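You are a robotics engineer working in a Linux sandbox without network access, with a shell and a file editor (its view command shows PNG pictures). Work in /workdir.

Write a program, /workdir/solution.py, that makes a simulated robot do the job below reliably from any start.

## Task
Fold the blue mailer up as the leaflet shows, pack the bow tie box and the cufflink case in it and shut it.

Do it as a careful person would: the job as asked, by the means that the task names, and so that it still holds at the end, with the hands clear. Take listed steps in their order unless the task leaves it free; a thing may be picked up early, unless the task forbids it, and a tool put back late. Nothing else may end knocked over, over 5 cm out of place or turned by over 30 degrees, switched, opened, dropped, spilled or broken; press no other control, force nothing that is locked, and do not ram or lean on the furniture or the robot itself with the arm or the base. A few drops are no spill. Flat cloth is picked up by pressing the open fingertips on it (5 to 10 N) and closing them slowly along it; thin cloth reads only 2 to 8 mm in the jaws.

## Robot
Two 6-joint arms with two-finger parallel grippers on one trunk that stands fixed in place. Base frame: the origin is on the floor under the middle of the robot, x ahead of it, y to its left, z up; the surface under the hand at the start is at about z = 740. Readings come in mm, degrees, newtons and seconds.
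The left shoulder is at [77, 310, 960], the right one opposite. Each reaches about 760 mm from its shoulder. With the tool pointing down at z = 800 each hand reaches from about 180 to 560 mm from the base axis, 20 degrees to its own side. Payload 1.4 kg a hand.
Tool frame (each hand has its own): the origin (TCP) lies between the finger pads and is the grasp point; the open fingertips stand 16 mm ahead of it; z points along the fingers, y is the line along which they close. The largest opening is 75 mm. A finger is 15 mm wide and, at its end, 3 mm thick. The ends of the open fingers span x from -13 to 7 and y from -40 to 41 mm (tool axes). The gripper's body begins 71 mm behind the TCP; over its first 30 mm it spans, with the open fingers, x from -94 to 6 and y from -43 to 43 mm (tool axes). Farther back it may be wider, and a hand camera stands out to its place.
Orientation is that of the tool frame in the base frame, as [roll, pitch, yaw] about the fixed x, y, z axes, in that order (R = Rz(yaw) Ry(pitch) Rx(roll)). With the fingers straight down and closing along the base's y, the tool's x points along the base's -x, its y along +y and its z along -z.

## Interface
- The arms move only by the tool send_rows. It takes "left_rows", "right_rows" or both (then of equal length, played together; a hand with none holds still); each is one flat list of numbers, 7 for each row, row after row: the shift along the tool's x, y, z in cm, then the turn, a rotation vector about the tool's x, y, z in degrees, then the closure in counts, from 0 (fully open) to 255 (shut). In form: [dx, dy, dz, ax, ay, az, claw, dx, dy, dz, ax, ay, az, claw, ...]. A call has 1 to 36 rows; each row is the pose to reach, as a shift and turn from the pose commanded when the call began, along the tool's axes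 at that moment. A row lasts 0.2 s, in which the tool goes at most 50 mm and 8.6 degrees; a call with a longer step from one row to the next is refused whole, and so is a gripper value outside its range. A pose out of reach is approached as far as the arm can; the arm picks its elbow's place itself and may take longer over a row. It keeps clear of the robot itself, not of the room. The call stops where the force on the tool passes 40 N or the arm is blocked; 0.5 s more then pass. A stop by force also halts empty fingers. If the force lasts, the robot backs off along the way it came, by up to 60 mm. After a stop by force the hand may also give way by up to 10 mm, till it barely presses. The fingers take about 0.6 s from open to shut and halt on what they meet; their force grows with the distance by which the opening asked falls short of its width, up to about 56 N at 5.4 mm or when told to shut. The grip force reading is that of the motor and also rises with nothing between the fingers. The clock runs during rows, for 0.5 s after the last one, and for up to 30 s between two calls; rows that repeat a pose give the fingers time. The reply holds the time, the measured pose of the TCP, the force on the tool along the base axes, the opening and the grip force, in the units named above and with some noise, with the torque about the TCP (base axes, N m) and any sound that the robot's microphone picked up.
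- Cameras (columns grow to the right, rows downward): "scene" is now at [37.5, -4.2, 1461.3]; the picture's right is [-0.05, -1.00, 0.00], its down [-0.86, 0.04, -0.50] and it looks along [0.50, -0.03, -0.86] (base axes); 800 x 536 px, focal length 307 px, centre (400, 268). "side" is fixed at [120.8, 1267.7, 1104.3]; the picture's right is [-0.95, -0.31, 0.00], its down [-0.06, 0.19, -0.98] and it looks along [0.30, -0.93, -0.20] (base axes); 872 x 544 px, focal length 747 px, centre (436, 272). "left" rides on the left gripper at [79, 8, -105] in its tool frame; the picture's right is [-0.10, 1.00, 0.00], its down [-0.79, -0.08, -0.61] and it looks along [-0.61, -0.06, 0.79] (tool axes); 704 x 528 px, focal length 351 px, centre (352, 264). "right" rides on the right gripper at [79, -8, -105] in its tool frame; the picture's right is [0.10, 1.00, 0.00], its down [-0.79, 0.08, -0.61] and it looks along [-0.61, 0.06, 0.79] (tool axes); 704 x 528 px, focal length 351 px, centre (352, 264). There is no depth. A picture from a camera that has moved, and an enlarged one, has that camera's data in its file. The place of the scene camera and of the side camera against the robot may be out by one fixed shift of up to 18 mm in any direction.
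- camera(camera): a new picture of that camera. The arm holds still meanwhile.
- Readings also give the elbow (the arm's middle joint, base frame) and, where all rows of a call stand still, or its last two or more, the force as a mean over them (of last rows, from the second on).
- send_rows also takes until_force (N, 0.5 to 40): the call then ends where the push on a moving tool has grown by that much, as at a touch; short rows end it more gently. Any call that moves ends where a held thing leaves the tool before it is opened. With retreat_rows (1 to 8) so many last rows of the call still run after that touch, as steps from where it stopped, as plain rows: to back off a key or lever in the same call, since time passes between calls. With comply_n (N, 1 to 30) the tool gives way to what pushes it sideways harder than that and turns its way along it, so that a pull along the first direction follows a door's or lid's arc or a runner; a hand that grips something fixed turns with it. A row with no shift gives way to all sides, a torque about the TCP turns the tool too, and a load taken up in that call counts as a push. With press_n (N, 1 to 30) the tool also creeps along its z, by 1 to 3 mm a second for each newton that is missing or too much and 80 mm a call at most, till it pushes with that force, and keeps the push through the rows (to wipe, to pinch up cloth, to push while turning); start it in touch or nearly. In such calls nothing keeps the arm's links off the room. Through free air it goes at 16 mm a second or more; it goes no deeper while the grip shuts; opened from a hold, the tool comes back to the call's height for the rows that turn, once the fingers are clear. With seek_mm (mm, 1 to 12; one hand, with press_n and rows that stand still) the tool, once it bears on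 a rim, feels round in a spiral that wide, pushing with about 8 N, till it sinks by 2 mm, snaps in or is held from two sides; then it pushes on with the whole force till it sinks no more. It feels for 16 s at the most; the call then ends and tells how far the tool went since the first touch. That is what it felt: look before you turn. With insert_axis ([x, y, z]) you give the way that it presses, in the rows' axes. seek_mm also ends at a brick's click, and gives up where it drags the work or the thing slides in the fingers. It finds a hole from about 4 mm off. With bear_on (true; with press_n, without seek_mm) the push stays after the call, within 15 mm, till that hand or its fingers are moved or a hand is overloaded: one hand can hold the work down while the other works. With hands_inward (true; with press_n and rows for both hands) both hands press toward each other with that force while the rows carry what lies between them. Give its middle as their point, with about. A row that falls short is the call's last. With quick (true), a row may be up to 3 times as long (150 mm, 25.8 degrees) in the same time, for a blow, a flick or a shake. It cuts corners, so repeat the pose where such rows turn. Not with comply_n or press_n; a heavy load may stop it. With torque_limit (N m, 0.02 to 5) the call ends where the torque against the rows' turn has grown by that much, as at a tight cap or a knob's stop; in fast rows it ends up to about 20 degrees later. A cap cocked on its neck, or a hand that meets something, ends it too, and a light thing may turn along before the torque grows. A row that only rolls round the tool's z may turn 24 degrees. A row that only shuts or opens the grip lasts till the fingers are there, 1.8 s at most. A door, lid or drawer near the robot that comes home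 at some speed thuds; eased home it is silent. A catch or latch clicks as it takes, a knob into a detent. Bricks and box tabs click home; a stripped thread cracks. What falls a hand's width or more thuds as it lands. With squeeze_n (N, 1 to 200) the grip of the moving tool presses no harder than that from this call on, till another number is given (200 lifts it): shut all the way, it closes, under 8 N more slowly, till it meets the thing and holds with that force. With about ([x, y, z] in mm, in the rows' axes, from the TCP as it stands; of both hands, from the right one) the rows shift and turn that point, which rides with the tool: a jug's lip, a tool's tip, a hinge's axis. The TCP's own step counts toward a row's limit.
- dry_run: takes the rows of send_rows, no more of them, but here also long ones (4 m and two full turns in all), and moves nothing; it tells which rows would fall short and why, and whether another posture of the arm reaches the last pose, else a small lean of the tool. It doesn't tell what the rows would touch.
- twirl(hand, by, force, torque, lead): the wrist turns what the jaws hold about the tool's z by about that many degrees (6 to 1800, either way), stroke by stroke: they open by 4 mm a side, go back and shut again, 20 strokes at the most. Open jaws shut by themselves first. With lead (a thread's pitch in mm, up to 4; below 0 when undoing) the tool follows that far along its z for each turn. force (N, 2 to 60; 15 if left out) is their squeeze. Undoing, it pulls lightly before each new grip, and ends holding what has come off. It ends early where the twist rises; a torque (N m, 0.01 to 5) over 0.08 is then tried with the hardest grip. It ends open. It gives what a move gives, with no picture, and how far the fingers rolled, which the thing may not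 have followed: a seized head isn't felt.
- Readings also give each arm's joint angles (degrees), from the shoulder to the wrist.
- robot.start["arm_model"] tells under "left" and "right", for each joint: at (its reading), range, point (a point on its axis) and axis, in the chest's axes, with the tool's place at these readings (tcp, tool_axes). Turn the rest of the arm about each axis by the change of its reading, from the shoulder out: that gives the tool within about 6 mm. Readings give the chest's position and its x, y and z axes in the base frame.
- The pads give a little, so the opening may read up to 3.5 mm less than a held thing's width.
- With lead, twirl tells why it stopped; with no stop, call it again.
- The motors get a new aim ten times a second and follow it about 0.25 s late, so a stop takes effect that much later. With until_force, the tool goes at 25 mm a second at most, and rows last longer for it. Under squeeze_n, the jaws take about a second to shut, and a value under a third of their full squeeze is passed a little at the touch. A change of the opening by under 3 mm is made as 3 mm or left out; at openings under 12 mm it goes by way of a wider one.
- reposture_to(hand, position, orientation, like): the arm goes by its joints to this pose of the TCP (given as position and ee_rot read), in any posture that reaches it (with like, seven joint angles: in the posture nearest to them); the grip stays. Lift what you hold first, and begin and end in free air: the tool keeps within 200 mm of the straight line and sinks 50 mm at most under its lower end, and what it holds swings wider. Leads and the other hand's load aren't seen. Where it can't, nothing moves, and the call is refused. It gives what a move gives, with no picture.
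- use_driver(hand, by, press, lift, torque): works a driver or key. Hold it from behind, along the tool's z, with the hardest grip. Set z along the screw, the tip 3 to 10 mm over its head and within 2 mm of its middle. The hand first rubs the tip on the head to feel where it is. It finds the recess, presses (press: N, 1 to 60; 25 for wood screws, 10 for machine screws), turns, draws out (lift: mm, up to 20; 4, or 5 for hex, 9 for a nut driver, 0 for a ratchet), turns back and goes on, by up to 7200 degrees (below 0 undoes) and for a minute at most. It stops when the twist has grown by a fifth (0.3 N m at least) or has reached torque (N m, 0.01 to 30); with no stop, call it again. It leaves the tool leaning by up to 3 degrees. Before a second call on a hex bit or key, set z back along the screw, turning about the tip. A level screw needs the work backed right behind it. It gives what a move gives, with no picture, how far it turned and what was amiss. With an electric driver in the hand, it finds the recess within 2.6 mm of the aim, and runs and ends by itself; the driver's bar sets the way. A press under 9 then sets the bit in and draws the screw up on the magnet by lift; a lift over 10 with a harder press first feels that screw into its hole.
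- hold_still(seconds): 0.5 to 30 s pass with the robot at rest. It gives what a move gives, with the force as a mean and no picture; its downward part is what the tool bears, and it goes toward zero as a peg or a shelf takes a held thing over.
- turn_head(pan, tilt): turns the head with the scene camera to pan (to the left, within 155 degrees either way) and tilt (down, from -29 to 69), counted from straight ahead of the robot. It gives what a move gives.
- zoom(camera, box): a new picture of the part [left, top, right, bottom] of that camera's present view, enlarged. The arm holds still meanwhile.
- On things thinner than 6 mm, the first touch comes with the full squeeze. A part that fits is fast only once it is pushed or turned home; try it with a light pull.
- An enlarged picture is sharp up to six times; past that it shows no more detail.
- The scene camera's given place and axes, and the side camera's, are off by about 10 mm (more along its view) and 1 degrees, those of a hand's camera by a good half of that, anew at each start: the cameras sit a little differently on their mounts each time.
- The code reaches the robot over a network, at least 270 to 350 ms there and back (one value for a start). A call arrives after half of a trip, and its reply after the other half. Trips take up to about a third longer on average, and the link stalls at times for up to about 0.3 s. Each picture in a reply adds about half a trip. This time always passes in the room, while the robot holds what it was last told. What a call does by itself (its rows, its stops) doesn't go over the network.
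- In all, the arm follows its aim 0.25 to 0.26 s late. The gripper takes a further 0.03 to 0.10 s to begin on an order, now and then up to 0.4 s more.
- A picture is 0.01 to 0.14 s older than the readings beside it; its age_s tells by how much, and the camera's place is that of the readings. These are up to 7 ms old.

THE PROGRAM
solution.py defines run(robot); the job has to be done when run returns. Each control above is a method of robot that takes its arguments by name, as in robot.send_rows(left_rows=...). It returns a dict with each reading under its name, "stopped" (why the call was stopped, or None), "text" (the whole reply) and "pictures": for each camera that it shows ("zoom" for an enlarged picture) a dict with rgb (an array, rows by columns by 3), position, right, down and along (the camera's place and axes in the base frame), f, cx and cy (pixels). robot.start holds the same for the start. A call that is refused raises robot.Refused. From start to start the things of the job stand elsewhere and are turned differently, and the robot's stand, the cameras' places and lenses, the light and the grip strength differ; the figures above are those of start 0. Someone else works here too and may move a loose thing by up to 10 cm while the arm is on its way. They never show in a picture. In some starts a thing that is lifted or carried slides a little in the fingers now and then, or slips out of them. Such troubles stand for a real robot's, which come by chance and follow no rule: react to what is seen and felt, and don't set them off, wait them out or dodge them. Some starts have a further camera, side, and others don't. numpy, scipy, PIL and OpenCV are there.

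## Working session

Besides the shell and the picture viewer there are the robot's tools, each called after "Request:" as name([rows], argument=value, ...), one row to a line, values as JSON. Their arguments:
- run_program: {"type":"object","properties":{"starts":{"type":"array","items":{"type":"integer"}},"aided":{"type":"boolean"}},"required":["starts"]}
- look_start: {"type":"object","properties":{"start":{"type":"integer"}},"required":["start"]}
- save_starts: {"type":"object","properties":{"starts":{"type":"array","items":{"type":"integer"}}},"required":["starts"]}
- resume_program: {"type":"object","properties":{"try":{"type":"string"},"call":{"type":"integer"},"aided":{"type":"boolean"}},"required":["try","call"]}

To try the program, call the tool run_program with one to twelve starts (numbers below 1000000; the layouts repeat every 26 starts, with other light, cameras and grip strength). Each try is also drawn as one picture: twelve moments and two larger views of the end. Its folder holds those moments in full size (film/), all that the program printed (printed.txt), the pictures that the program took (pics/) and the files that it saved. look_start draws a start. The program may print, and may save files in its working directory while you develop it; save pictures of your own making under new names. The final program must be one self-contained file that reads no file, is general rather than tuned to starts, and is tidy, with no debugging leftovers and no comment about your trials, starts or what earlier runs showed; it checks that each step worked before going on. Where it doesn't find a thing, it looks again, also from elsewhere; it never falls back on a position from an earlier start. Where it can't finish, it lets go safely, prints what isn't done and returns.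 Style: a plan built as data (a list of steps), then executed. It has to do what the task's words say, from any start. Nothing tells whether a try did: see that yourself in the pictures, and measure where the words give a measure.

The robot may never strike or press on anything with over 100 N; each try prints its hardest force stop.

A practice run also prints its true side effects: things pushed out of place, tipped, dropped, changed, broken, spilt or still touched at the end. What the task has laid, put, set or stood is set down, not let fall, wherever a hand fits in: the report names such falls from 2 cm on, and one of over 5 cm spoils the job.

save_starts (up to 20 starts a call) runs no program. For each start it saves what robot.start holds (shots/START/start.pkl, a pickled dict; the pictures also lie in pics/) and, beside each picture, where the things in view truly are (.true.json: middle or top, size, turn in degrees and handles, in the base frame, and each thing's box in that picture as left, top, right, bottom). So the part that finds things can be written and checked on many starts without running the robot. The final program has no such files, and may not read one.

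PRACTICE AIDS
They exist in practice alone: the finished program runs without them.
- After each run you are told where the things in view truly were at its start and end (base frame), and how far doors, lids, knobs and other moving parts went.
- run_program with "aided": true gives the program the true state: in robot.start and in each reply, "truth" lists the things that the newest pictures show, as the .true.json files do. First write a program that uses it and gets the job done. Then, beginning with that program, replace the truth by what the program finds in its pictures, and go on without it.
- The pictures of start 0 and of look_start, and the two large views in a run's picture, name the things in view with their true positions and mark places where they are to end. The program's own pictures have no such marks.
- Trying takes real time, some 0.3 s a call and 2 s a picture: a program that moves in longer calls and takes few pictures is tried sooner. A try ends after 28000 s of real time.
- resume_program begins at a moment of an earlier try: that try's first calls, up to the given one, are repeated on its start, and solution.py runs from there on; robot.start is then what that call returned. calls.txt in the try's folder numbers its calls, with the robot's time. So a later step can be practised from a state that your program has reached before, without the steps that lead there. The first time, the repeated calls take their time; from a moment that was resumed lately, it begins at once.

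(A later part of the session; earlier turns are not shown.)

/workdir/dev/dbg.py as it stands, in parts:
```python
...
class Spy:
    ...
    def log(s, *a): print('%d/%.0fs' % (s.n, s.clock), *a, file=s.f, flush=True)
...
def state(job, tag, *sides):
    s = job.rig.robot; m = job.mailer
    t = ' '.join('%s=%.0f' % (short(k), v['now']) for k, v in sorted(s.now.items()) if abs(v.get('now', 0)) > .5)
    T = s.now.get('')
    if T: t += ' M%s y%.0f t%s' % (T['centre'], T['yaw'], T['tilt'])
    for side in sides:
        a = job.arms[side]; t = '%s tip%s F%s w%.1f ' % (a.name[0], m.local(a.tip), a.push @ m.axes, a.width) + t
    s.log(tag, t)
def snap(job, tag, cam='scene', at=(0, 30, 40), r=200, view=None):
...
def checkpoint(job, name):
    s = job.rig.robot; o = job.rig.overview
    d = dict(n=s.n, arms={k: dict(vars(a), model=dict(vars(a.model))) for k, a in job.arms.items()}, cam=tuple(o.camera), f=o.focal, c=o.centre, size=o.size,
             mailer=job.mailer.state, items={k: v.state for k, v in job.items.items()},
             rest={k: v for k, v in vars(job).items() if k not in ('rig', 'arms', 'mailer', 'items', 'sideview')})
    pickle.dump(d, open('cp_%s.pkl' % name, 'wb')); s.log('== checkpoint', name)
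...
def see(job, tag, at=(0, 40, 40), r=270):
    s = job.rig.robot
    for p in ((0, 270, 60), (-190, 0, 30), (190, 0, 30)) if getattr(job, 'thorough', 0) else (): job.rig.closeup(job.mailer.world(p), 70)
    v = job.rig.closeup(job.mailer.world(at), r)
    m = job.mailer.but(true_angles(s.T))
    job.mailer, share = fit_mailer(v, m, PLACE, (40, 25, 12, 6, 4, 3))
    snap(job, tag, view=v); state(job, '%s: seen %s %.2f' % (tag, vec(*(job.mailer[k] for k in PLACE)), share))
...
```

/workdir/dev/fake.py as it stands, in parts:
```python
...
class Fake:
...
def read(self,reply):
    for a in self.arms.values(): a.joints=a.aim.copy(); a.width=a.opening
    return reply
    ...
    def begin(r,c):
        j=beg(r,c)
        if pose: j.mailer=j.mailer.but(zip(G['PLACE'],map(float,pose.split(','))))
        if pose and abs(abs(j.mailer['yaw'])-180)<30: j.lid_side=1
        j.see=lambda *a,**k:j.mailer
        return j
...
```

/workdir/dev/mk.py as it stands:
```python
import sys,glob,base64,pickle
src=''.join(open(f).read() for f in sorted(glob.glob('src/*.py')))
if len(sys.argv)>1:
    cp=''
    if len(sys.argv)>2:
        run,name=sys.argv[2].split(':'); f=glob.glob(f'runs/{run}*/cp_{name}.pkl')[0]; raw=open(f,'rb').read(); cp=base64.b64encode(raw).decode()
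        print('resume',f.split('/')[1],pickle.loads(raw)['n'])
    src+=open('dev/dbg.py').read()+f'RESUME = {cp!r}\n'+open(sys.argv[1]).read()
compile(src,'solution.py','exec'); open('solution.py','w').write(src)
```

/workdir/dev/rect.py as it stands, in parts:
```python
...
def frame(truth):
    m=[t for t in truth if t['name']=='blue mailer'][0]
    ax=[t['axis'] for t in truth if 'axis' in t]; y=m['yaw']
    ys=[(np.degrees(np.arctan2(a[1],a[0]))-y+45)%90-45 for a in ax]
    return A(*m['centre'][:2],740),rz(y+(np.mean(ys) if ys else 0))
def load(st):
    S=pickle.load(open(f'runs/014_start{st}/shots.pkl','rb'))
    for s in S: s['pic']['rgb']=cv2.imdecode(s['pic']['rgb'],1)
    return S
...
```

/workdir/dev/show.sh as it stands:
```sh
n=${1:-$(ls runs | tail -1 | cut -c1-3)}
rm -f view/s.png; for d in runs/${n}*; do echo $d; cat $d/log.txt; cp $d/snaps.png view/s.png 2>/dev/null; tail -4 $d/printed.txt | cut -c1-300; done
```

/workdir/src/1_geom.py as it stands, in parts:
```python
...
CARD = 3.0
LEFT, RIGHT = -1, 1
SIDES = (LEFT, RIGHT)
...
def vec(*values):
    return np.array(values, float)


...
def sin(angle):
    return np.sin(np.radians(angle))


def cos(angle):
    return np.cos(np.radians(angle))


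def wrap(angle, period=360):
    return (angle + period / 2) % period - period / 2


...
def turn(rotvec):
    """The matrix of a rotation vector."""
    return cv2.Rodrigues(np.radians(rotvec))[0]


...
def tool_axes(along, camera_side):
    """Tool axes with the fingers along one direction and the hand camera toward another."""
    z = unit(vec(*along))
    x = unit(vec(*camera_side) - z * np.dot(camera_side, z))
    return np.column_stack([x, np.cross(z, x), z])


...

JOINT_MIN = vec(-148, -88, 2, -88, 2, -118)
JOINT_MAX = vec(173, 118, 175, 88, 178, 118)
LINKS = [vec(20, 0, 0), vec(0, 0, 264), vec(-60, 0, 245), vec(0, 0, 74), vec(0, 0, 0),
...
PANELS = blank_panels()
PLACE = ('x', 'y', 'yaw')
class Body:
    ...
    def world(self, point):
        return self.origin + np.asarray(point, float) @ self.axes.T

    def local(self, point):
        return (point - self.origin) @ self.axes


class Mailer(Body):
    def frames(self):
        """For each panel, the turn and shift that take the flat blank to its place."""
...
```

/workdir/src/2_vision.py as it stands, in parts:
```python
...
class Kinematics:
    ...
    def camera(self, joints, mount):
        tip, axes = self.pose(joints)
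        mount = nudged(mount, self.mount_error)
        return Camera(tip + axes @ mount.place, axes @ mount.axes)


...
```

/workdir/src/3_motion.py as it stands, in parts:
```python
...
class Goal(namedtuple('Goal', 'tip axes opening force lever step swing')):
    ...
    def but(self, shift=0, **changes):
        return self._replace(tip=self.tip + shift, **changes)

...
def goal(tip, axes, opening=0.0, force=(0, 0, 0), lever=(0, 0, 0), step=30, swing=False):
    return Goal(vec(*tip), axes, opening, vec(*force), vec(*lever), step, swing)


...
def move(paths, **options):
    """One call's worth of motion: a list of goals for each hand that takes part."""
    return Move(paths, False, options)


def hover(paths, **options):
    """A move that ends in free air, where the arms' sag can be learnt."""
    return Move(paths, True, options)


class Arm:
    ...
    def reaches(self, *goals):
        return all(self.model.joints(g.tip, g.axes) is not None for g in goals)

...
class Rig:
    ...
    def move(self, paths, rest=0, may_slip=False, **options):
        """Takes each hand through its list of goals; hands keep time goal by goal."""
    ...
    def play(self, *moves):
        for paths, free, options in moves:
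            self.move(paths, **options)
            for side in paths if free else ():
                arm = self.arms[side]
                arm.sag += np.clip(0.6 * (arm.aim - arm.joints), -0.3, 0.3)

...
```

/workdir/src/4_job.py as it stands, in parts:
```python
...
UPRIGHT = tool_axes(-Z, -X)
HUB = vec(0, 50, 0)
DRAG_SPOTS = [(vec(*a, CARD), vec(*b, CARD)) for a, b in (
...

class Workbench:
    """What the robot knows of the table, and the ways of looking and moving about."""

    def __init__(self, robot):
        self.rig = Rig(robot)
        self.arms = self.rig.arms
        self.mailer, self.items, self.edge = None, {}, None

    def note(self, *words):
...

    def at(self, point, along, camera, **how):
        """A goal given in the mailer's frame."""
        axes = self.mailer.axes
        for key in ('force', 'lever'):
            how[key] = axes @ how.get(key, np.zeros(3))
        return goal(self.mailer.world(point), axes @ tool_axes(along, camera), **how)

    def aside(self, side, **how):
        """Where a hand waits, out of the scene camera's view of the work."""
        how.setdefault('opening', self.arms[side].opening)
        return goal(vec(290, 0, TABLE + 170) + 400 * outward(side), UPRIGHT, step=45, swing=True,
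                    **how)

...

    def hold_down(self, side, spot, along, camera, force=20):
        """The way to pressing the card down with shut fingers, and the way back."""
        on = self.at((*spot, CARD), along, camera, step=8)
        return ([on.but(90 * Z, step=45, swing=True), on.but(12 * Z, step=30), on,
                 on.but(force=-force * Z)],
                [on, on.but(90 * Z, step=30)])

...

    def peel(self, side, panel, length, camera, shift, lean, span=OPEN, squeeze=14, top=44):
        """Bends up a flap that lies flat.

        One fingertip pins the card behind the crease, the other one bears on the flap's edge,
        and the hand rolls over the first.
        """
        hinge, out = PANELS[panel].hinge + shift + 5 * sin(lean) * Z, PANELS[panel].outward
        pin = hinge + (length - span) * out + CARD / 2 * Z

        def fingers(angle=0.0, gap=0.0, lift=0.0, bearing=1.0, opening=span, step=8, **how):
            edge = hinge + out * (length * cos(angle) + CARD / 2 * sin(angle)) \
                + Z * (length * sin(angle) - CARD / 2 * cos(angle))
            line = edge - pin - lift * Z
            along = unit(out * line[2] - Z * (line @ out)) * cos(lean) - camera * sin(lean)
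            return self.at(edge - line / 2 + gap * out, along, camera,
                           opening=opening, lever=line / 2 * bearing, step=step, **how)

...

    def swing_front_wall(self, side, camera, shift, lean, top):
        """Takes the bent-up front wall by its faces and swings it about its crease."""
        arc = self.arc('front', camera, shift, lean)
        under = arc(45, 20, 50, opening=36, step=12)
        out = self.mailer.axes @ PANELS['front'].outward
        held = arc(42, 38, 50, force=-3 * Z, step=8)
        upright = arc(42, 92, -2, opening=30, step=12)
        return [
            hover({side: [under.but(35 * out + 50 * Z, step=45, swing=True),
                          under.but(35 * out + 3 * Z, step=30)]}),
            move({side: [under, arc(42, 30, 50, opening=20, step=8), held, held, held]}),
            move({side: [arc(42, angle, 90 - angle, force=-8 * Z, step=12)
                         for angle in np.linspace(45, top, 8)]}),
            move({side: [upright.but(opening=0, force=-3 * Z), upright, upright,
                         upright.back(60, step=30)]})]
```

```bash
cd /workdir; python3 - <<'E'
import json
for t in json.load(open('shots/4/pics/000_scene.true.json'))['things']: print(t)
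import pickle
v=pickle.load(open('runs/028_start4/views.pkl','rb'))
for k,t in v[-1]['truth'].items(): print(k,t)
E
```

```text
{'name': 'blue mailer', 'centre': [447.0, 2.0, 741.0], 'size': [196.0, 118.0, 3.0], 'yaw': 38.0, 'tilt': 0, 'foot_top_z': [740.0, 743.0], 'box': [351, 245, 431, 319]}
{'name': 'bow tie box', 'centre': [533.0, 450.0, 749.0], 'size': [110.0, 50.0, 19.0], 'yaw': 56.0, 'tilt': 0, 'foot_top_z': [740.0, 759.0], 'box': [204, 237, 249, 271]}
{'name': 'blue mailer inside', 'top': [444.0, 5.0, 743.0], 'size': [152.0, 91.0], 'yaw': 38.0}
{'name': 'cufflink case', 'centre': [506.0, -296.0, 751.0], 'size': [66.0, 46.0, 22.0], 'yaw': 116.0, 'tilt': 0, 'foot_top_z': [740.0, 762.0], 'box': [483, 245, 513, 269]}
{'name': 'blue mailer tuck flap', 'centre': [282.0, 217.0, 741.0], 'handles': [[268.0, 234.0, 741.0]], 'moves': 'turns', 'axis': [0.79, 0.61, 0.0], 'pivot': [300.0, 193.0, 741.0], 'now': -0.0, 'shut_open': [90.0, 0.0], 'box': [274, 309, 329, 374]}
{'name': 'blue mailer right lid wing', 'centre': [423.0, 216.0, 741.0], 'handles': [[436.0, 241.0, 741.0]], 'moves': 'turns', 'axis': [0.61, -0.79, 0.0], 'pivot': [405.0, 199.0, 741.0], 'now': 0.0, 'shut_open': [90.0, 0.0], 'box': [291, 278, 331, 306]}
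{'name': 'blue mailer left front ear', 'centre': [406.0, -144.0, 741.0], 'handles': [[387.0, -153.0, 741.0]], 'moves': 'turns', 'axis': [-0.61, 0.79, 0.0], 'pivot': [428.0, -130.0, 741.0], 'now': -0.0, 'shut_open': [90.0, 0.0], 'box': [432, 278, 459, 305]}
{'name': 'blue mailer left inner wall', 'centre': [284.0, -123.0, 741.0], 'handles': [[264.0, -138.0, 741.0]], 'moves': 'turns', 'axis': [-0.61, 0.79, 0.0], 'pivot': [310.0, -103.0, 741.0], 'now': -0.0, 'shut_open': [90.0, 0.0], 'box': [417, 313, 469, 362]}
{'name': 'blue mailer lid', 'centre': [335.0, 148.0, 741.0], 'moves': 'turns', 'axis': [0.79, 0.61, 0.0], 'pivot': [370.0, 102.0, 741.0], 'now': -0.0, 'shut_open': [90.0, 0.0], 'box': [293, 283, 371, 363]}
 {'name': 'blue mailer', 'centre': [414.0, -125.0, 741.0], 'size': [196.0, 118.0, 3.0], 'yaw': 4.0, 'tilt': 0, 'foot_top_z': [740.0, 743.0]}
bow tie box {'name': 'bow tie box', 'centre': [533.0, 450.0, 749.0], 'size': [110.0, 50.0, 19.0], 'yaw': 56.0, 'tilt': 0, 'foot_top_z': [740.0, 759.0]}
inside {'name': 'blue mailer inside', 'top': [414.0, -121.0, 743.0], 'size': [152.0, 91.0], 'yaw': 4.0}
cufflink case {'name': 'cufflink case', 'centre': [506.0, -296.0, 751.0], 'size': [66.0, 46.0, 22.0], 'yaw': 116.0, 'tilt': 0, 'foot_top_z': [740.0, 762.0]}
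left front ear {'name': 'blue mailer left front ear', 'centre': [299.0, -223.0, 750.0], 'handles': [[279.0, -221.0, 749.0]], 'moves': 'turns', 'axis': [-0.06, 0.96, -0.26], 'pivot': [326.0, -223.0, 750.0], 'now': 0.0, 'shut_open': [90.0, 0.0]}
front wall {'name': 'blue mailer front wall', 'centre': [420.0, -216.0, 750.0], 'moves': 'turns', 'axis': [-1.0, -0.07, 0.0], 'pivot': [418.0, -184.0, 741.0], 'now': 14.9, 'shut_open': [90.0, 0.0]}
left outer wall {'name': 'blue mailer left outer wall', 'centre': [283.0, -134.0, 742.0], 'moves': 'turns', 'axis': [-0.07, 1.0, 0.0], 'pivot': [316.0, -132.0, 741.0], 'now': 0.0, 'shut_open': [90.0, 0.0]}
left wall top {'name': 'blue mailer left wall top', 'centre': [246.0, -136.0, 742.0], 'moves': 'turns', 'axis': [-0.07, 1.0, 0.0], 'pivot': [250.0, -136.0, 742.0], 'now': 0.0, 'shut_open': [90.0, 0.0]}
left inner wall {'name': 'blue mailer left inner wall', 'centre': [210.0, -139.0, 742.0], 'handles': [[185.0, -140.0, 742.0]], 'moves': 'turns', 'axis': [-0.07, 1.0, 0.0], 'pivot': [243.0, -137.0, 742.0], 'now': -0.0, 'shut_open': [90.0, 0.0]}
left lid wing {'name': 'blue mailer left lid wing', 'centre': [298.0, -60.0, 866.0], 'handles': [[273.0, -61.0, 877.0]], 'moves': 'turns', 'axis': [-0.01, 0.1, 0.99], 'pivot': [323.0, -59.0, 864.0], 'now': 0.3, 'shut_open': [90.0, 0.0]}
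right front ear {'name': 'blue mailer right front ear', 'centre': [541.0, -207.0, 750.0], 'handles': [[562.0, -202.0, 749.0]], 'moves': 'turns', 'axis': [0.06, -0.96, 0.26], 'pivot': [515.0, -211.0, 750.0], 'now': 0.0, 'shut_open': [90.0, 0.0]}
left back ear {'name': 'blue mailer left back ear', 'centre': [289.0, -70.0, 773.0], 'handles': [[269.0, -71.0, 769.0]], 'moves': 'turns', 'axis': [-0.01, 0.12, 0.99], 'pivot': [316.0, -69.0, 776.0], 'now': -1.8, 'shut_open': [90.0, 0.0]}
tuck flap {'name': 'blue mailer tuck flap', 'centre': [410.0, -53.0, 951.0], 'handles': [[410.0, -57.0, 973.0]], 'moves': 'turns', 'axis': [1.0, 0.07, 0.0], 'pivot': [409.0, -47.0, 922.0], 'now': 17.6, 'shut_open': [90.0, 0.0]}
lid {'name': 'blue mailer lid', 'centre': [410.0, -53.0, 865.0], 'moves': 'turns', 'axis': [1.0, 0.07, 0.0], 'pivot': [410.0, -59.0, 808.0], 'now': 0.6, 'shut_open': [90.0, 0.0]}
back wall {'name': 'blue mailer back wall', 'centre': [410.0, -63.0, 775.0], 'moves': 'turns', 'axis': [1.0, 0.07, 0.0], 'pivot': [411.0, -66.0, 741.0], 'now': 83.3, 'shut_open': [90.0, 0.0]}
right outer wall {'name': 'blue mailer right outer wall', 'centre': [546.0, -117.0, 742.0], 'moves': 'turns', 'axis': [0.07, -1.0, 0.0], 'pivot': [513.0, -119.0, 741.0], 'now': 0.0, 'shut_open': [90.0, 0.0]}
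```

```bash
cd /workdir
python3 - <<'E'
s=open('src/4_job.py').read()
a=s.index("    def at(self, point"); b=s.index("    def aside(")
s=s[:a]+'''    def at(self, point, hand, finger=None, **how):
        """A goal given in the mailer's frame, for the fingertip on the side `finger` if named."""
        axes = self.mailer.axes
        if finger is not None:
            how['lever'] = hand[:, 1] * np.sign(hand[:, 1] @ finger) * how['opening'] / 2
            point = point - how['lever']
        for key in ('force', 'lever'):
            how[key] = axes @ how.get(key, np.zeros(3))
        return goal(self.mailer.world(point), axes @ hand, **how)

    def spot(self, panel, radius, angles, shift=0.0):
        """A point `radius` from a panel's crease, were the creases at these angles, and the way
        in which folding moves it. Both are in the mailer's frame."""
        axes, origin = self.mailer.but(angles).frames()[panel]
        point = origin + axes @ (PANELS[panel].hinge + radius * PANELS[panel].outward + shift)
        return self.mailer.local(point), axes[:, 2] @ self.mailer.axes

    def push(self, panel, radius, angles, hand, force=0.0, shift=0.0, step=15, **how):
        """The goal at which a fingertip holds a panel, from its outer face, at these angles."""
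        point, way = self.spot(panel, radius, angles, shift)
        return self.at(point - CARD * way, hand, force=force * way, step=step, **how)

'''+s[b:]
s=s.replace('''class Workbench:''','''def slanted(out, tilt, camera, lean=0.0):
    """Tool axes pointing down, the hand tilted toward `out` and leaning toward its camera."""
    return tool_axes((-out * sin(tilt) - Z * cos(tilt)) * cos(lean) - camera * sin(lean), camera)


class Workbench:''')
a=s.index("    def hold_down(");b=s.index("    def peel(")
s=s[:a]+s[b:]
s=s.replace("return self.at(edge - line / 2 + gap * out, along, camera,","return self.at(edge - line / 2 + gap * out, tool_axes(along, camera),")
a=s.index("    def swing_front_wall")
s=s[:a]+'''    def raise_back_wall(self, side, near, lean):
        """Lifts the lid by its tuck flap, then presses the back wall far over and waits."""
        hand = slanted(Y, 50, near, lean)
        holder = self.at(vec(0, -24, CARD), slanted(-Y, 55, near, 7), step=8)

        def wall(radius, angle, force=0.0, step=15):
            return self.push('back', radius, {'back': angle}, hand, force, step=step)

        under = self.at(vec(0, 289, 4), hand, step=10)
        outside = self.at(vec(0, 321, 6), hand, step=20)
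        return [
            hover({-side: [holder.but(90 * Z, step=45, swing=True), holder.but(12 * Z, step=30)],
                   side: [outside.but(55 * Z, step=45, swing=True), outside]}),
            move({-side: [holder, holder.but(force=-22 * Z)]}),
            move({side: [under] + [wall(np.interp(angle, (0, 30), (228, 215)), angle, 1.2, 25)
                                   for angle in range(5, 106, 10)]
                  + [wall(170, 92, 1.5, 20), wall(52, 87, 4, 20)]}),
            move({side: [wall(52, angle, 6 + (angle - 95) / 15, 12)
                         for angle in (95, 110, 125, 135, 143)]}, rest=CREEP_ROWS),
            move({side: [wall(52, angle) for angle in (125, 100, 70)] + [wall(130, 50, step=30)]}),
            move({-side: [holder, holder.but(20 * Z), holder.back(70, step=30).but(40 * Z)]})]

    def raise_front_wall(self, side, near, lean):
        """Swings the front wall up by its faces, then presses it far over and waits.

        The other hand stands behind the back wall, so that the mailer cannot slide off.
        """
        def held(angle, tilt, radius=42, step=12, **how):
            point, _ = self.spot('front', radius, {'front': angle})
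            return self.at(point, slanted(-Y, tilt, near, lean), step=step, **how)

        def pressed(angle, force):
            return self.push('front', 50, {'front': angle}, slanted(-Y, -12, near, lean), force,
                             opening=22, finger=-Y, step=12)

        stop = self.at(vec(0, 65, 12), slanted(Y, 45, near, lean), step=10)
        back = self.mailer.axes @ Y
        under, taken = held(20, 50, 45, opening=36), held(38, 50, force=-3 * Z, step=8)
        free = held(85, 5, 50, opening=36)
        return [
            hover({side: [under.but(-35 * back + 50 * Z, step=45, swing=True),
                          under.but(-35 * back + 3 * Z, step=30)],
                   -side: [stop.but(70 * back + 50 * Z, step=45, swing=True),
                           stop.but(20 * back, step=30)]}),
            move({-side: [stop]}),
            move({side: [under, held(30, 50, opening=20, step=8), taken, taken, taken]}),
            move({side: [held(angle, 90 - angle, force=-8 * Z) for angle in range(45, 106, 10)]}),
            move({side: [pressed(105, 4), pressed(105, 5)]
                  + [pressed(angle, 6 + (angle - 95) / 15) for angle in (115, 125, 135, 143)]},
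                 rest=CREEP_ROWS),
            move({side: [pressed(120, 2), pressed(100, 0), free, free.back(60, step=30)],
                  -side: [stop, stop, stop, stop.but(50 * back + 50 * Z, step=30)]})]

    def wall_grip(self, camera, shift, lean):
        """The goal at which a hand has the upright front wall between its shut fingers."""
        point, _ = self.spot('front', 34, {'front': 87}, shift)
        return self.at(point, slanted(-Y, 3, camera, lean), step=12)

    def take_wall(self, side, grip, press):
        around = grip.but(opening=40)
        return [hover({side: [around.back(40, step=45, swing=True).but(45 * Z),
                              around.back(15, step=30).but(30 * Z)]}),
                move({side: [around, grip.but(opening=14), grip, grip, grip.but(force=-press * Z)]})]

    def leave_wall(self, side, grip):
        around = grip.but(opening=40)
        return [move({side: [grip, around, around, around.back(40, step=30).but(45 * Z)]})]

    def carry_box(self, side, camera, end):
        """Slides the mailer toward a place by its front wall, as far as one grip allows."""
        grip = self.wall_grip(camera, 0 * X, 12)
        point, hand = self.mailer.local(grip.tip), self.mailer.axes.T @ grip.axes
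        change = vec(end['x'] - self.mailer['x'], end['y'] - self.mailer['y'],
                     wrap(end['yaw'] - self.mailer['yaw']))
        path, reached = [], self.mailer
        for share in np.linspace(0, 1, 13):
            body = self.mailer.but({key: self.mailer[key] + share * step
                                    for key, step in zip(PLACE, change)})
            on = goal(body.world(point), body.axes @ hand, force=-2 * Z, step=20)
            if not self.arms[side].reaches(on, on.back(40).but(45 * Z)):
                break
            path, reached = path + [on], body
        if not path:
            return 0, [], reached
        return (len(path), self.take_wall(side, grip, 2) + [move({side: path}, may_slip=True)]
                + self.leave_wall(side, path[-1].but(force=np.zeros(3))), reached)

    def fold_ear(self, side, wall, top=132):
        """Pushes an ear round into the box with a fingertip, low down, and waits."""
        panel, out = (wall + ' ear', side), PANELS[wall].outward

        def pressed(angle, force=0.0, radius=42):
            yaw = side * (np.interp(angle, (0, 120), (-35, -15)) if wall == 'front'
                          else np.interp(angle, (60, 130), (0, 12)))
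            hand = turn(yaw * Z) @ slanted(side * X, 52, -Y, 12)
            return self.push(panel, radius, {panel: angle}, hand, force, 76 * out)

        start, away = pressed(-22, radius=45), self.mailer.axes @ (side * X)
        return [
            hover({side: [start.but(70 * away + 70 * Z, step=45, swing=True),
                          start.but(40 * away + 5 * Z, step=30)]}),
            move({side: [start] + [pressed(angle, 1 + angle / 60)
                                   for angle in np.linspace(0, top, 9)]}, rest=CREEP_ROWS // 2),
            move({side: [pressed(100), pressed(70), pressed(60, radius=75).but(30 * away + 50 * Z)]})]

    def roll_side(self, side, grip, lean):
        """Rolls a side wall up over the ears and pinches it till its tabs are home.

        The other hand, which holds the front wall, tips the box for a finger to get under.
        """
        out, inner = side * X, ('inner', side)
        pivot, tip = self.mailer.world(-98 * out), turn(self.mailer.axes @ (-5 * side * Y))
        tipped = goal(pivot + tip @ (grip.tip - pivot), tip @ grip.axes, step=8)

        def pressed(outer, top, fold, radius, tilt, opening, force, step=15):
            angles = {('outer', side): outer, ('top', side): top, inner: fold}
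            return self.push(inner, radius, angles, slanted(out, tilt, -Y, lean), force, -12 * Y,
                             step, opening=opening, finger=-out)

        def sweep(*stages):
            stages = np.array(stages, float)
            shares = np.arange(1, 3 * len(stages) - 2) / 3
            return [pressed(*(np.interp(share, range(len(stages)), column) for column in stages.T))
                    for share in shares]

        under = self.at(vec(214 * side, -12, 7), slanted(out, 50, -Y, lean), step=12)
        away = self.mailer.axes @ out
        pinch = self.at(vec(95 * side, -12, 24), slanted(out, 0, -Y, lean), step=10)
        return [
            hover({side: [under.but(45 * away + 60 * Z, step=45, swing=True),
                          under.but(45 * away + 2 * Z, step=30)]}),
            move({-side: [grip, tipped]}, may_slip=True),
            move({side: [under]}),
            move({-side: [grip, grip.but(force=-15 * Z)]}),
            move({side: sweep((6, 0, 2, 40, 50, 0, 0), (22, 6, 8, 40, 50, 0, 1),
                              (45, 15, 16, 40, 42, 24, 1.2), (70, 25, 26, 41, 30, 48, 1.5),
                              (88, 35, 36, 44, 15, 68, 2), (90, 45, 46, 46, 3, 72, 2.5))}),
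            move({side: sweep((90, 45, 46, 46, 3, 72, 2.5), (90, 56, 57, 46, 0, 68, 2.5),
                              (90, 68, 69, 46, 0, 46, 1))}),
            move({side: [pinch.but(-11 * away + 8 * Z, opening=32),
                         pinch.but(-5 * away + 2 * Z, opening=20), pinch, pinch]}, rest=3),
            move({side: [pinch.but(opening=40)] * 2 + [pinch.back(75, opening=40, step=30)]})]
'''
s=s.replace("HUB = vec(0, 50, 0)","CREEP_ROWS = 75  # a crease held for 15 s keeps about 0.6 of its fold\nHUB = vec(0, 50, 0)")
open('src/4_job.py','w').write(s)
E
cat > dev/x.py <<'E'
def run(robot):
    j=begin(robot,Workbench); log=j.rig.robot.log
    lid=j.lid_side; fr=-lid; near=lid*X; LE=(0,8,16,24,32)
    def away(): j.rig.play(hover({s:[j.aside(s)] for s in SIDES}))
    play(j,'back',(j.raise_back_wall(lid,near,l) for l in LE),{3:('side',(0,0,70))})
    away(); see(j,'back'); checkpoint(j,'back')
    play(j,'front',(j.raise_front_wall(fr,near,l) for l in LE),{3:('scene',(0,0,70)),4:('scene',(0,0,70))})
    away(); see(j,'front'); checkpoint(j,'front')
    end=Mailer(dict(x=410,y=0,yaw=-90))
    for k in range(2):
        n,moves,res=max((j.carry_box(fr,c,end) for c in (X,-X)),key=lambda r:r[0]); log('carry',n,res.state['yaw'])
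        play(j,'carry',[moves]); j.mailer=res; away(); see(j,'carry')
    checkpoint(j,'B')
E
python3 dev/mk.py dev/x.py 028:tuck; python3 dev/fake.py '' 400,-100,0 430,-100,5 430,100,180
```

```text
resume 028_start4 54
 ok, sim time 106
400,-100,0 ok, sim time 107
430,-100,5 ok, sim time 107
430,100,180 ok, sim time 107
```

Request:
resume_program(try="028_start4", call=54, aided=true)

```text
start 4: the program ran to its end; ended at 218 s after 36 calls; force stops 0; side effects: none; picture: runs/029_start4/film.png
truly, at the start (base frame, mm): blue mailer middle [447.0, 2.0, 741.0], turned 38.0 degrees; bow tie box middle [533.0, 450.0, 749.0], turned 56.0 degrees; blue mailer inside top [444.0, 5.0, 743.0], turned 38.0 degrees; cufflink case middle [506.0, -296.0, 751.0], turned 116.0 degrees; blue mailer tuck flap middle [282.0, 217.0, 741.0], turned to -0.0 degrees (shut 90.0, open 0.0); blue mailer right lid wing middle [423.0, 216.0, 741.0], turned to 0.0 degrees (shut 90.0, open 0.0); blue mailer left front ear middle [406.0, -144.0, 741.0], turned to -0.0 degrees (shut 90.0, open 0.0); blue mailer left inner wall middle [284.0, -123.0, 741.0], turned to -0.0 degrees (shut 90.0, open 0.0); blue mailer lid middle [335.0, 148.0, 741.0], turned to -0.0 degrees (shut 90.0, open 0.0)
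truly, at the end (base frame, mm): blue mailer middle [412.0, -9.0, 741.0], turned -88.0 degrees; bow tie box middle [533.0, 450.0, 749.0], turned 56.0 degrees; blue mailer inside top [416.0, -9.0, 743.0], turned -88.0 degrees; cufflink case middle [475.0, -306.0, 751.0], turned 157.0 degrees; blue mailer left inner wall middle [404.0, 196.0, 742.0], turned to -0.0 degrees (shut 90.0, open 0.0); blue mailer right inner wall middle [420.0, -214.0, 742.0], turned to 0.0 degrees (shut 90.0, open 0.0); blue mailer left wall top middle [405.0, 159.0, 742.0], turned to -0.0 degrees (shut 90.0, open 0.0); blue mailer right wall top middle [418.0, -178.0, 742.0], turned to -0.0 degrees (shut 90.0, open 0.0); blue mailer left front ear middle [343.0, 109.0, 773.0], turned to -1.1 degrees (shut 90.0, open 0.0); blue mailer right front ear middle [352.0, -133.0, 773.0], turned to -1.1 degrees (shut 90.0, open 0.0); blue mailer left outer wall middle [406.0, 122.0, 742.0], turned to 0.0 degrees (shut 90.0, open 0.0); blue mailer right outer wall middle [417.0, -141.0, 742.0], turned to 0.0 degrees (shut 90.0, open 0.0); blue mailer left lid wing middle [503.0, 106.0, 861.0], turned to 0.3 degrees (shut 90.0, open 0.0); blue mailer left back ear middle [476.0, 115.0, 772.0], turned to -0.9 degrees (shut 90.0, open 0.0); blue mailer right lid wing middle [512.0, -117.0, 861.0], turned to 0.1 degrees (shut 90.0, open 0.0); blue mailer right back ear middle [485.0, -128.0, 772.0], turned to -0.9 degrees (shut 90.0, open 0.0)
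truly, parts that move: blue mailer tuck flap turns from 90 (shut) to 0 (open) degrees: -0 at the start, -0 to 39.3 on the way, 17.5 at the end; blue mailer right lid wing turns from 90 (shut) to 0 (open) degrees: 0 at the start, 0 to 0.1 on the way, 0.1 at the end; blue mailer left front ear turns from 90 (shut) to 0 (open) degrees: -0 at the start, -3.7 to -0 on the way, -1.1 at the end; blue mailer left inner wall turns from 90 (shut) to 0 (open) degrees: -0 at the start, -0 to -0 on the way, -0 at the end; blue mailer lid turns from 90 (shut) to 0 (open) degrees: -0 at the start, -0.5 to 1.2 on the way, -0.5 at the end; blue mailer front wall turns from 90 (shut) to 0 (open) degrees: 19.3 at the start, 13.4 to 137.4 on the way, 81.6 at the end; blue mailer left outer wall turns from 90 (shut) to 0 (open) degrees: 0 at the start, 0 to 0 on the way, 0 at the end; blue mailer left wall top turns from 90 (shut) to 0 (open) degrees: 0 at the start, 0 to 0 on the way, -0 at the end
```

```bash
cd /workdir; sh dev/show.sh
```

```text
runs/029_start4
56/110s back(0).1 r tip[  0.  -24.7   3. ] F[-0.3 -2.6 18. ] w0.0 fw=15 tf=16 M[410.0, -107.0, 741.0] y3 t0
57/117s back(0).2 l tip[-0.4 57.4 68.8] F[2.1 0.6 3.9] w0.0 bw=93 fw=14 L=1 tf=18 M[410.0, -107.0, 741.0] y3 t0
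60/136s back(0).3 l tip[-1.4 13.  40. ] F[-2.1  6.   8.2] w0.0 bw=142 fw=14 lbe=-15 L=1 rbe=-15 tf=18 M[410.0, -107.0, 741.0] y3 t0
63/140s back(0).4 l tip[  2.4 145.1  95.6] F[ 4.5 -1.2 -2.7] w0.0 bw=83 fw=13 lbe=-1 L=1 rbe=-1 tf=18 M[410.0, -107.0, 741.0] y3 t0
64/143s back(0).5 r tip[ -8.3 -80.2  85. ] F[-0.   1.  -4.5] w0.0 bw=83 fw=15 lbe=-1 L=1 rbe=-1 tf=18 M[409.0, -105.0, 742.0] y3 t0
66/145s back: seen [410.9 -93.2   2.8] 0.75 bw=83 fw=15 lbe=-1 L=1 tf=18 M[409.0, -105.0, 742.0] y3 t0
66/145s == checkpoint back
68/151s front(0).1 l tip[ 0.8 65.3 13.3] F[-5.2  3.7  3.2] w0.0 bw=83 fw=15 lbe=-1 L=1 rbe=-1 M[409.0, -105.0, 742.0] y3 t0
69/153s front(0).2 r tip[  0.8 -91.   29. ] F[ 1.9 -2.3  0.9] w2.4 bw=81 fw=36 lbe=-1 rbe=-1 M[410.0, -102.0, 741.0] y2 t0
70/157s front(0).3 r tip[  2.4 -48.1  43.8] F[-3.9 -3.1  6.8] w2.4 bw=81 fw=103 lbe=-1 rbe=-1 M[410.0, -102.0, 741.0] y3 t0
74/176s front(0).4 r tip[ -0.4 -10.7  29.4] F[-3.7 -6.7  4.8] w22.8 bw=83 fw=137 lbe=-1 lfe=-4 rbe=-1 rfe=-4 M[408.0, -99.0, 741.0] y2 t0
76/180s front(0).5 l tip[  1.5 116.2  59.7] F[ 3.6 -2.3 -1.1] w0.0 r tip[  1.8 -67.9 111.5] F[-1.   0.3 -0.9] w35.7 bw=82 fw=82 lbe=-1 lfe=-1 rbe=-1 rfe=-1 tf=18 M[407.0, -100.0, 742.0] y1 t0
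78/183s front: seen [408.2 -87.7   1.5] 0.68 bw=82 fw=82 lbe=-1 lfe=-1 rfe=-1 tf=18 M[407.0, -100.0, 742.0] y1 t0
78/183s == checkpoint front
78/183s carry 11 -74.74814135156579
80/189s carry(0).1 r tip[ -2.1 -57.8  34.8] F[-0.1 -0.4  3.5] w2.1 bw=80 fw=86 lbe=-1 lfe=-1 rbe=-1 rfe=-1 M[407.0, -94.0, 741.0] y2 t0
81/194s    !! right hand out of reach, approached as far as the arm can: row 21 (row 21: joint 6 at its end (1 is at the shoulder); short by 6.0 mm and 3.0 degrees)
81/194s carry(0).2 r tip[-55.6  51.8  34.7] F[1.9 0.4 1.5] w2.1 bw=73 fw=87 lbe=-1 lfe=-1 rbe=-1 rfe=-1 M[411.0, -30.0, 742.0] y-72 t0
82/196s carry(0).3 r tip[-55.7  58.9 121.4] F[ 0.8  0.4 -1. ] w40.2 bw=73 fw=82 lbe=-1 lfe=-1 rbe=-1 rfe=-1 tf=18 M[411.0, -30.0, 741.0] y-72 t0
84/199s carry: seen [411.7 -17.9 -71.8] 0.84 lbe=-1 lfe=-1 rbe=-1 rfe=-1 M[411.0, -30.0, 741.0] y-72 t0
84/199s carry 13 -90.0
86/208s carry(0).1 r tip[  4.  -61.7  33.7] F[-0.  -1.   3.6] w2.1 bw=72 fw=86 lbe=-1 lfe=-1 rbe=-1 rfe=-1 M[412.0, -27.0, 741.0] y-70 t0
87/211s carry(0).2 r tip[-31.9 -55.6  34. ] F[ 4.4 -6.2  2.6] w2.1 bw=73 fw=87 lbe=-1 lfe=-1 rbe=-1 rfe=-1 M[411.0, -10.0, 741.0] y-88 t0
88/213s carry(0).3 r tip[-24.8 -55.6 120.6] F[ 0.4 -1.6 -2.2] w40.2 bw=73 fw=82 lfe=-1 rbe=-1 rfe=-1 tf=18 M[412.0, -9.0, 741.0] y-88 t0
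90/217s carry: seen [412.6   2.3 -87.4] 0.86 lbe=-1 lfe=-1 rbe=-1 rfe=-1 M[412.0, -9.0, 741.0] y-88 t0
90/217s == checkpoint B
```

View /workdir/view/s.png

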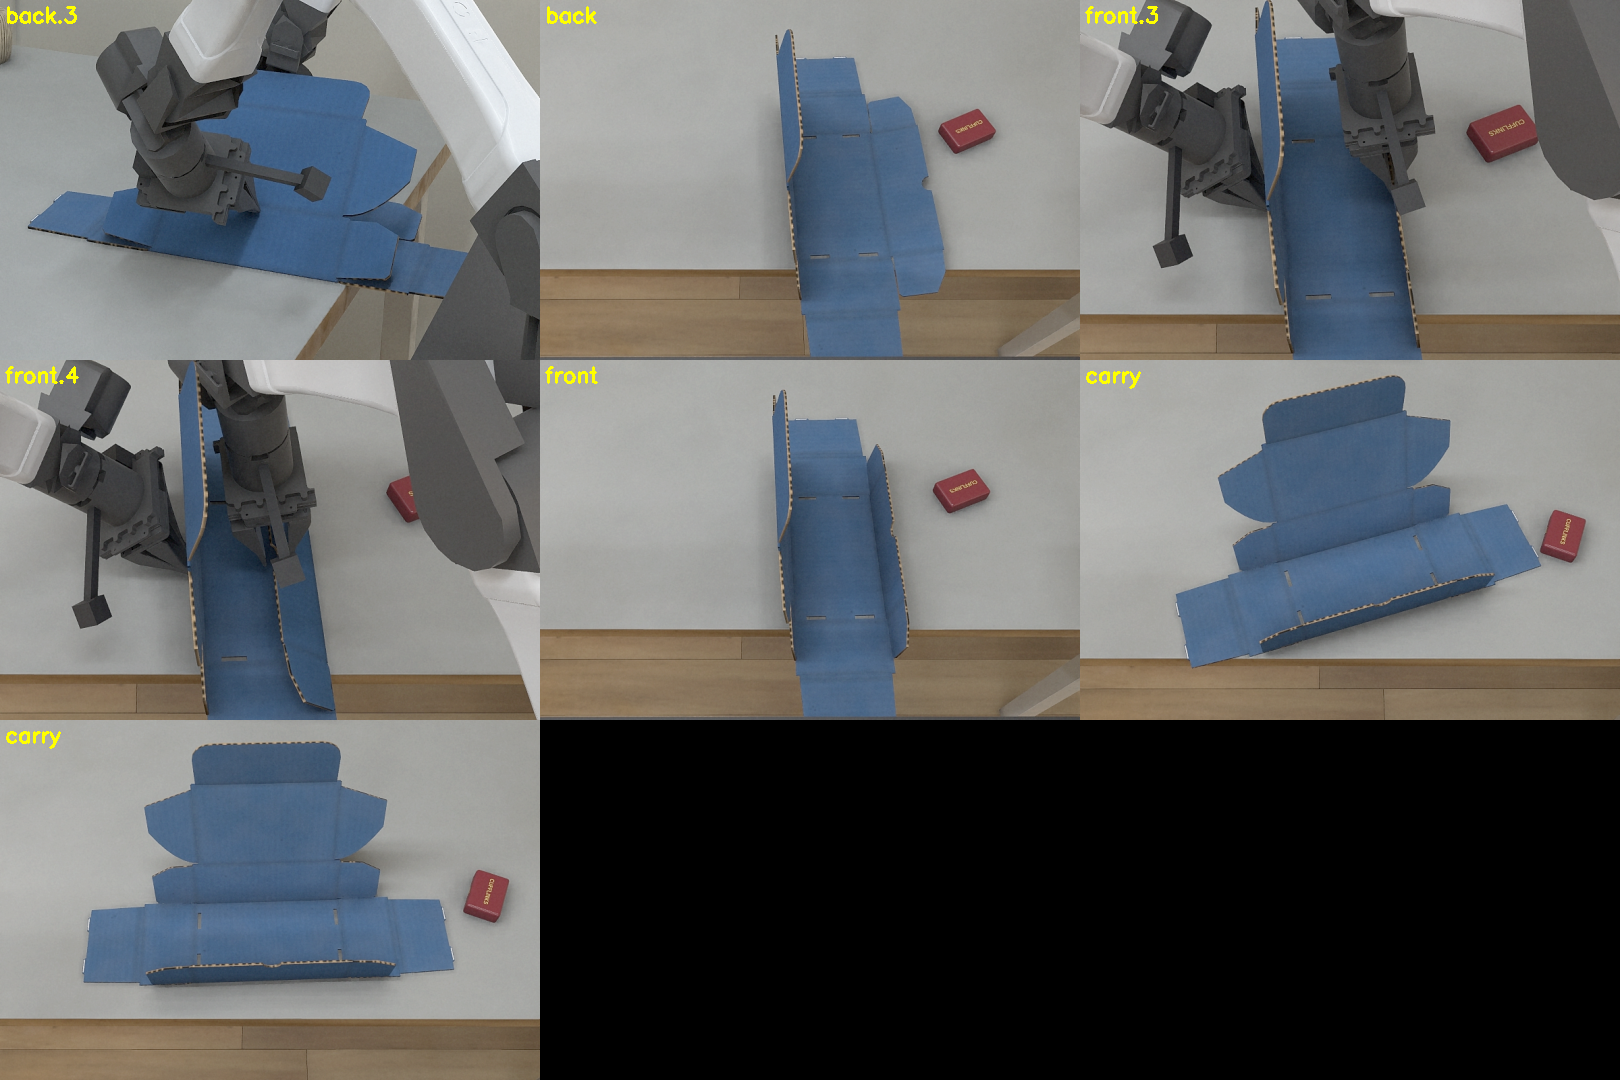

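View /workdir/runs/029_start4/film.png

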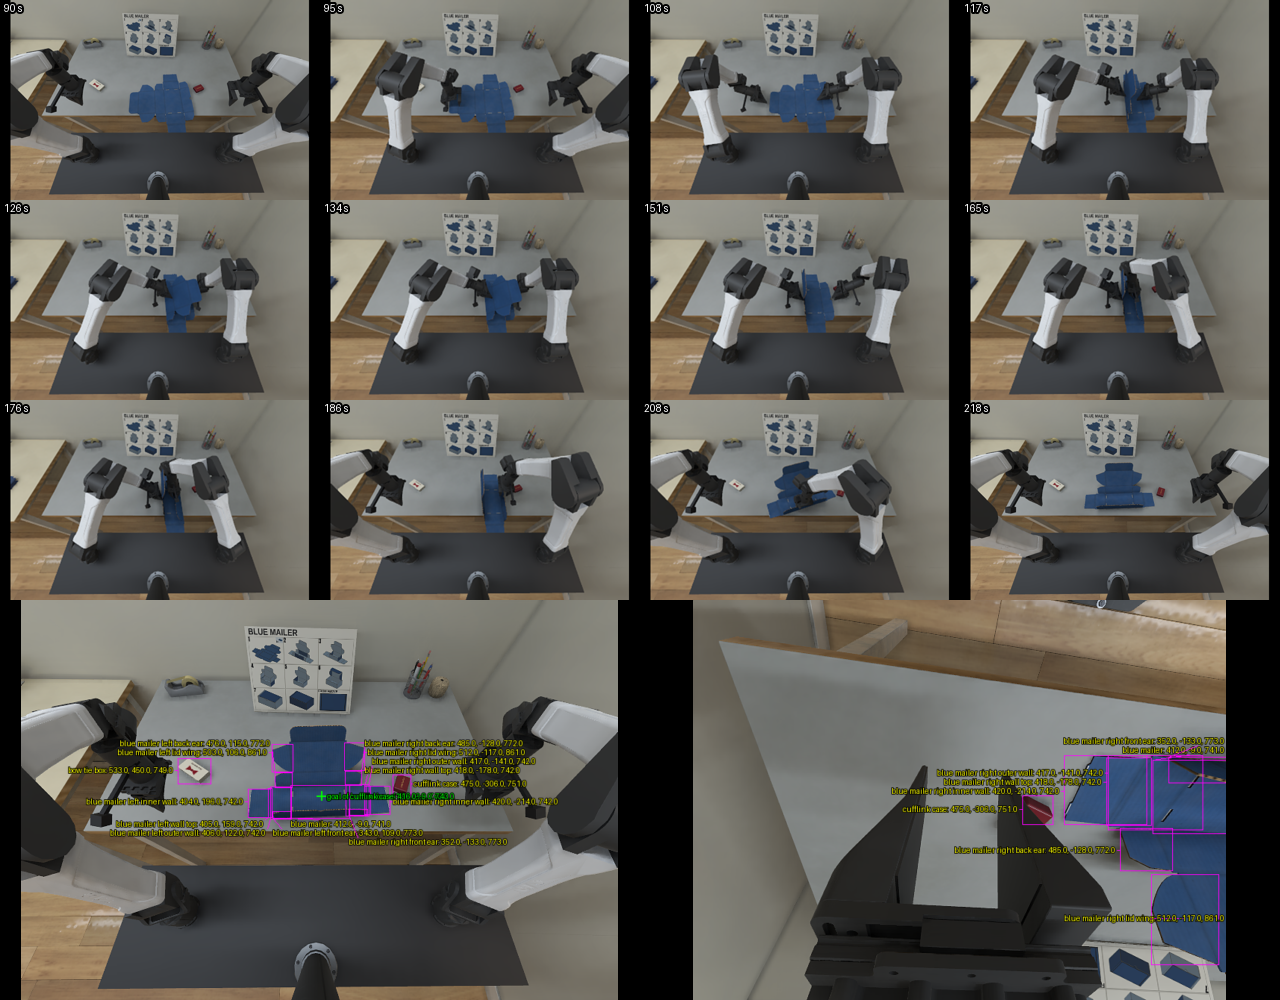

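```bash
cd /workdir; sed -i 's/-88, 2, -118)/-88, 2, -113)/; s/88, 178, 118)/88, 178, 113)/' src/1_geom.py
cat > dev/x.py <<'E'
def run(robot):
    j=begin(robot,Workbench); log=j.rig.robot.log
    lid=j.lid_side; fr=-lid; near=lid*X; LE=(0,8,16,24,32)
    def away(): j.rig.play(hover({s:[j.aside(s)] for s in SIDES}))
    def bw(): log('   bw',j.rig.robot.T['back wall']['now'],j.rig.robot.T['']['centre'],j.rig.robot.T['']['tilt'])
    for k in range(3): j.rig.robot.hold_still(seconds=3); bw()
    end=Mailer(dict(x=410,y=0,yaw=-90))
    n,moves,res=max((j.carry_box(fr,c,end) for c in (X,-X)),key=lambda r:r[0]); log('carry',n,res.state['yaw'])
    j.rig.play(moves[0]); bw(); j.rig.play(moves[1]); bw()
    for k in range(2): j.rig.robot.hold_still(seconds=3); bw()
    for g in moves[2].paths[fr]:
        j.rig.play(move({fr:[g.but(step=8)]})); bw()
    snap(j,'side','side',(0,0,100),250)
    j.rig.play(moves[3]); bw()
E
python3 dev/mk.py dev/x.py 029:front
```

```text
resume 029_start4 78
```

Request:
resume_program(try="029_start4", call=78, aided=true)

```text
start 4: the program ran to its end; ended at 224 s after 20 calls; force stops 0; side effects: none; picture: runs/030_start4/film.png
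truly, at the start (base frame, mm): blue mailer middle [447.0, 2.0, 741.0], turned 38.0 degrees; bow tie box middle [533.0, 450.0, 749.0], turned 56.0 degrees; blue mailer inside top [444.0, 5.0, 743.0], turned 38.0 degrees; cufflink case middle [506.0, -296.0, 751.0], turned 116.0 degrees; blue mailer tuck flap middle [282.0, 217.0, 741.0], turned to -0.0 degrees (shut 90.0, open 0.0); blue mailer right lid wing middle [423.0, 216.0, 741.0], turned to 0.0 degrees (shut 90.0, open 0.0); blue mailer left front ear middle [406.0, -144.0, 741.0], turned to -0.0 degrees (shut 90.0, open 0.0); blue mailer left inner wall middle [284.0, -123.0, 741.0], turned to -0.0 degrees (shut 90.0, open 0.0); blue mailer lid middle [335.0, 148.0, 741.0], turned to -0.0 degrees (shut 90.0, open 0.0)
truly, at the end (base frame, mm): blue mailer middle [411.0, -34.0, 741.0], turned -67.0 degrees; bow tie box middle [533.0, 450.0, 749.0], turned 56.0 degrees; blue mailer inside top [415.0, -32.0, 743.0], turned -67.0 degrees; cufflink case middle [476.0, -307.0, 751.0], turned 156.0 degrees; blue mailer front wall middle [353.0, -59.0, 774.0], turned to 81.6 degrees (shut 90.0, open 0.0); blue mailer left front ear middle [304.0, 52.0, 773.0], turned to -1.1 degrees (shut 90.0, open 0.0); blue mailer lid middle [499.0, 4.0, 861.0], turned to -0.4 degrees (shut 90.0, open 0.0); blue mailer back wall middle [474.0, -7.0, 774.0], turned to 73.2 degrees (shut 90.0, open 0.0); blue mailer right front ear middle [401.0, -171.0, 773.0], turned to -1.1 degrees (shut 90.0, open 0.0); blue mailer left lid wing middle [454.0, 107.0, 861.0], turned to 0.3 degrees (shut 90.0, open 0.0); blue mailer tuck flap middle [514.0, 11.0, 945.0], turned to 17.5 degrees (shut 90.0, open 0.0); blue mailer left outer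 wall middle [359.0, 87.0, 742.0], turned to 0.1 degrees (shut 90.0, open 0.0); blue mailer left back ear middle [426.0, 105.0, 772.0], turned to -0.9 degrees (shut 90.0, open 0.0); blue mailer right lid wing middle [543.0, -99.0, 861.0], turned to 0.1 degrees (shut 90.0, open 0.0); blue mailer right outer wall middle [464.0, -155.0, 742.0], turned to 0.0 degrees (shut 90.0, open 0.0); blue mailer right back ear middle [523.0, -118.0, 772.0], turned to -0.9 degrees (shut 90.0, open 0.0)
truly, parts that move: blue mailer tuck flap turns from 90 (shut) to 0 (open) degrees: -0 at the start, -0 to 17.8 on the way, 17.5 at the end; blue mailer right lid wing turns from 90 (shut) to 0 (open) degrees: 0 at the start, 0 to 0.1 on the way, 0.1 at the end; blue mailer left front ear turns from 90 (shut) to 0 (open) degrees: -0 at the start, -3.7 to -0 on the way, -1.1 at the end; blue mailer left inner wall turns from 90 (shut) to 0 (open) degrees: -0 at the start, -0 to -0 on the way, -0 at the end; blue mailer lid turns from 90 (shut) to 0 (open) degrees: -0 at the start, -0.4 to 1.2 on the way, -0.4 at the end; blue mailer front wall turns from 90 (shut) to 0 (open) degrees: 19.3 at the start, 13.4 to 137.4 on the way, 81.6 at the end; blue mailer left outer wall turns from 90 (shut) to 0 (open) degrees: -0 at the start, -0 to 0.1 on the way, 0.1 at the end; blue mailer left wall top turns from 90 (shut) to 0 (open) degrees: 0 at the start, 0 to 0 on the way, -0 at the end
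```

```bash
cd /workdir; sh dev/show.sh
```

```text
runs/030_start4
79/187s    bw 82.0 [407.0, -100.0, 742.0] 0
80/191s    bw 82.0 [407.0, -100.0, 742.0] 0
81/195s    bw 82.0 [407.0, -100.0, 742.0] 0
81/195s carry 10 -67.1222120273487
82/197s    bw 82.0 [407.0, -100.0, 742.0] 0
83/200s    bw 80.2 [407.0, -94.0, 742.0] 0
84/204s    bw 80.2 [407.0, -94.0, 742.0] 0
85/208s    bw 80.2 [407.0, -94.0, 742.0] 0
86/209s    bw 80.2 [407.0, -94.0, 742.0] 0
87/211s    bw 79.2 [408.0, -91.0, 742.0] 0
88/212s    bw 78.7 [409.0, -84.0, 741.0] 0
89/213s    bw 77.5 [409.0, -77.0, 742.0] 0
90/214s    bw 76.4 [410.0, -70.0, 742.0] 0
91/216s    bw 75.5 [409.0, -64.0, 742.0] 0
92/217s    bw 75.4 [411.0, -53.0, 742.0] 0
93/218s    bw 74.6 [411.0, -48.0, 742.0] 0
94/219s    bw 73.8 [411.0, -41.0, 742.0] 0
95/221s    bw 73.2 [411.0, -34.0, 742.0] 0
98/224s    bw 73.2 [411.0, -34.0, 741.0] 0
```

```bash
cd /workdir; cat > dev/x.py <<'E'
def run(robot):
    j=begin(robot,Workbench); log=j.rig.robot.log
    def away(): j.rig.play(hover({s:[j.aside(s)] for s in SIDES}))
    for side in (LEFT,RIGHT):
        grip=j.wall_grip(-side*X,-50*side*X,30)
        play(j,'take',[j.take_wall(-side,grip,15)])
        j.mailer=j.mailer.but({'front':87})
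        for wall in ('front','back'):
            play(j,wall,[j.fold_ear(side,wall)],{1:('scene',(side*80,0,40),130)})
        j.rig.play(*j.leave_wall(-side,grip))
        away(); see(j,'ears',r=230)
    checkpoint(j,'ears')
E
python3 dev/mk.py dev/x.py 029:B;  python3 dev/fake.py '' 400,0,-90 430,0,-90
```

```text
resume 029_start4 90
 ok, sim time 95
400,0,-90 ok, sim time 95
430,0,-90 ok, sim time 95
```

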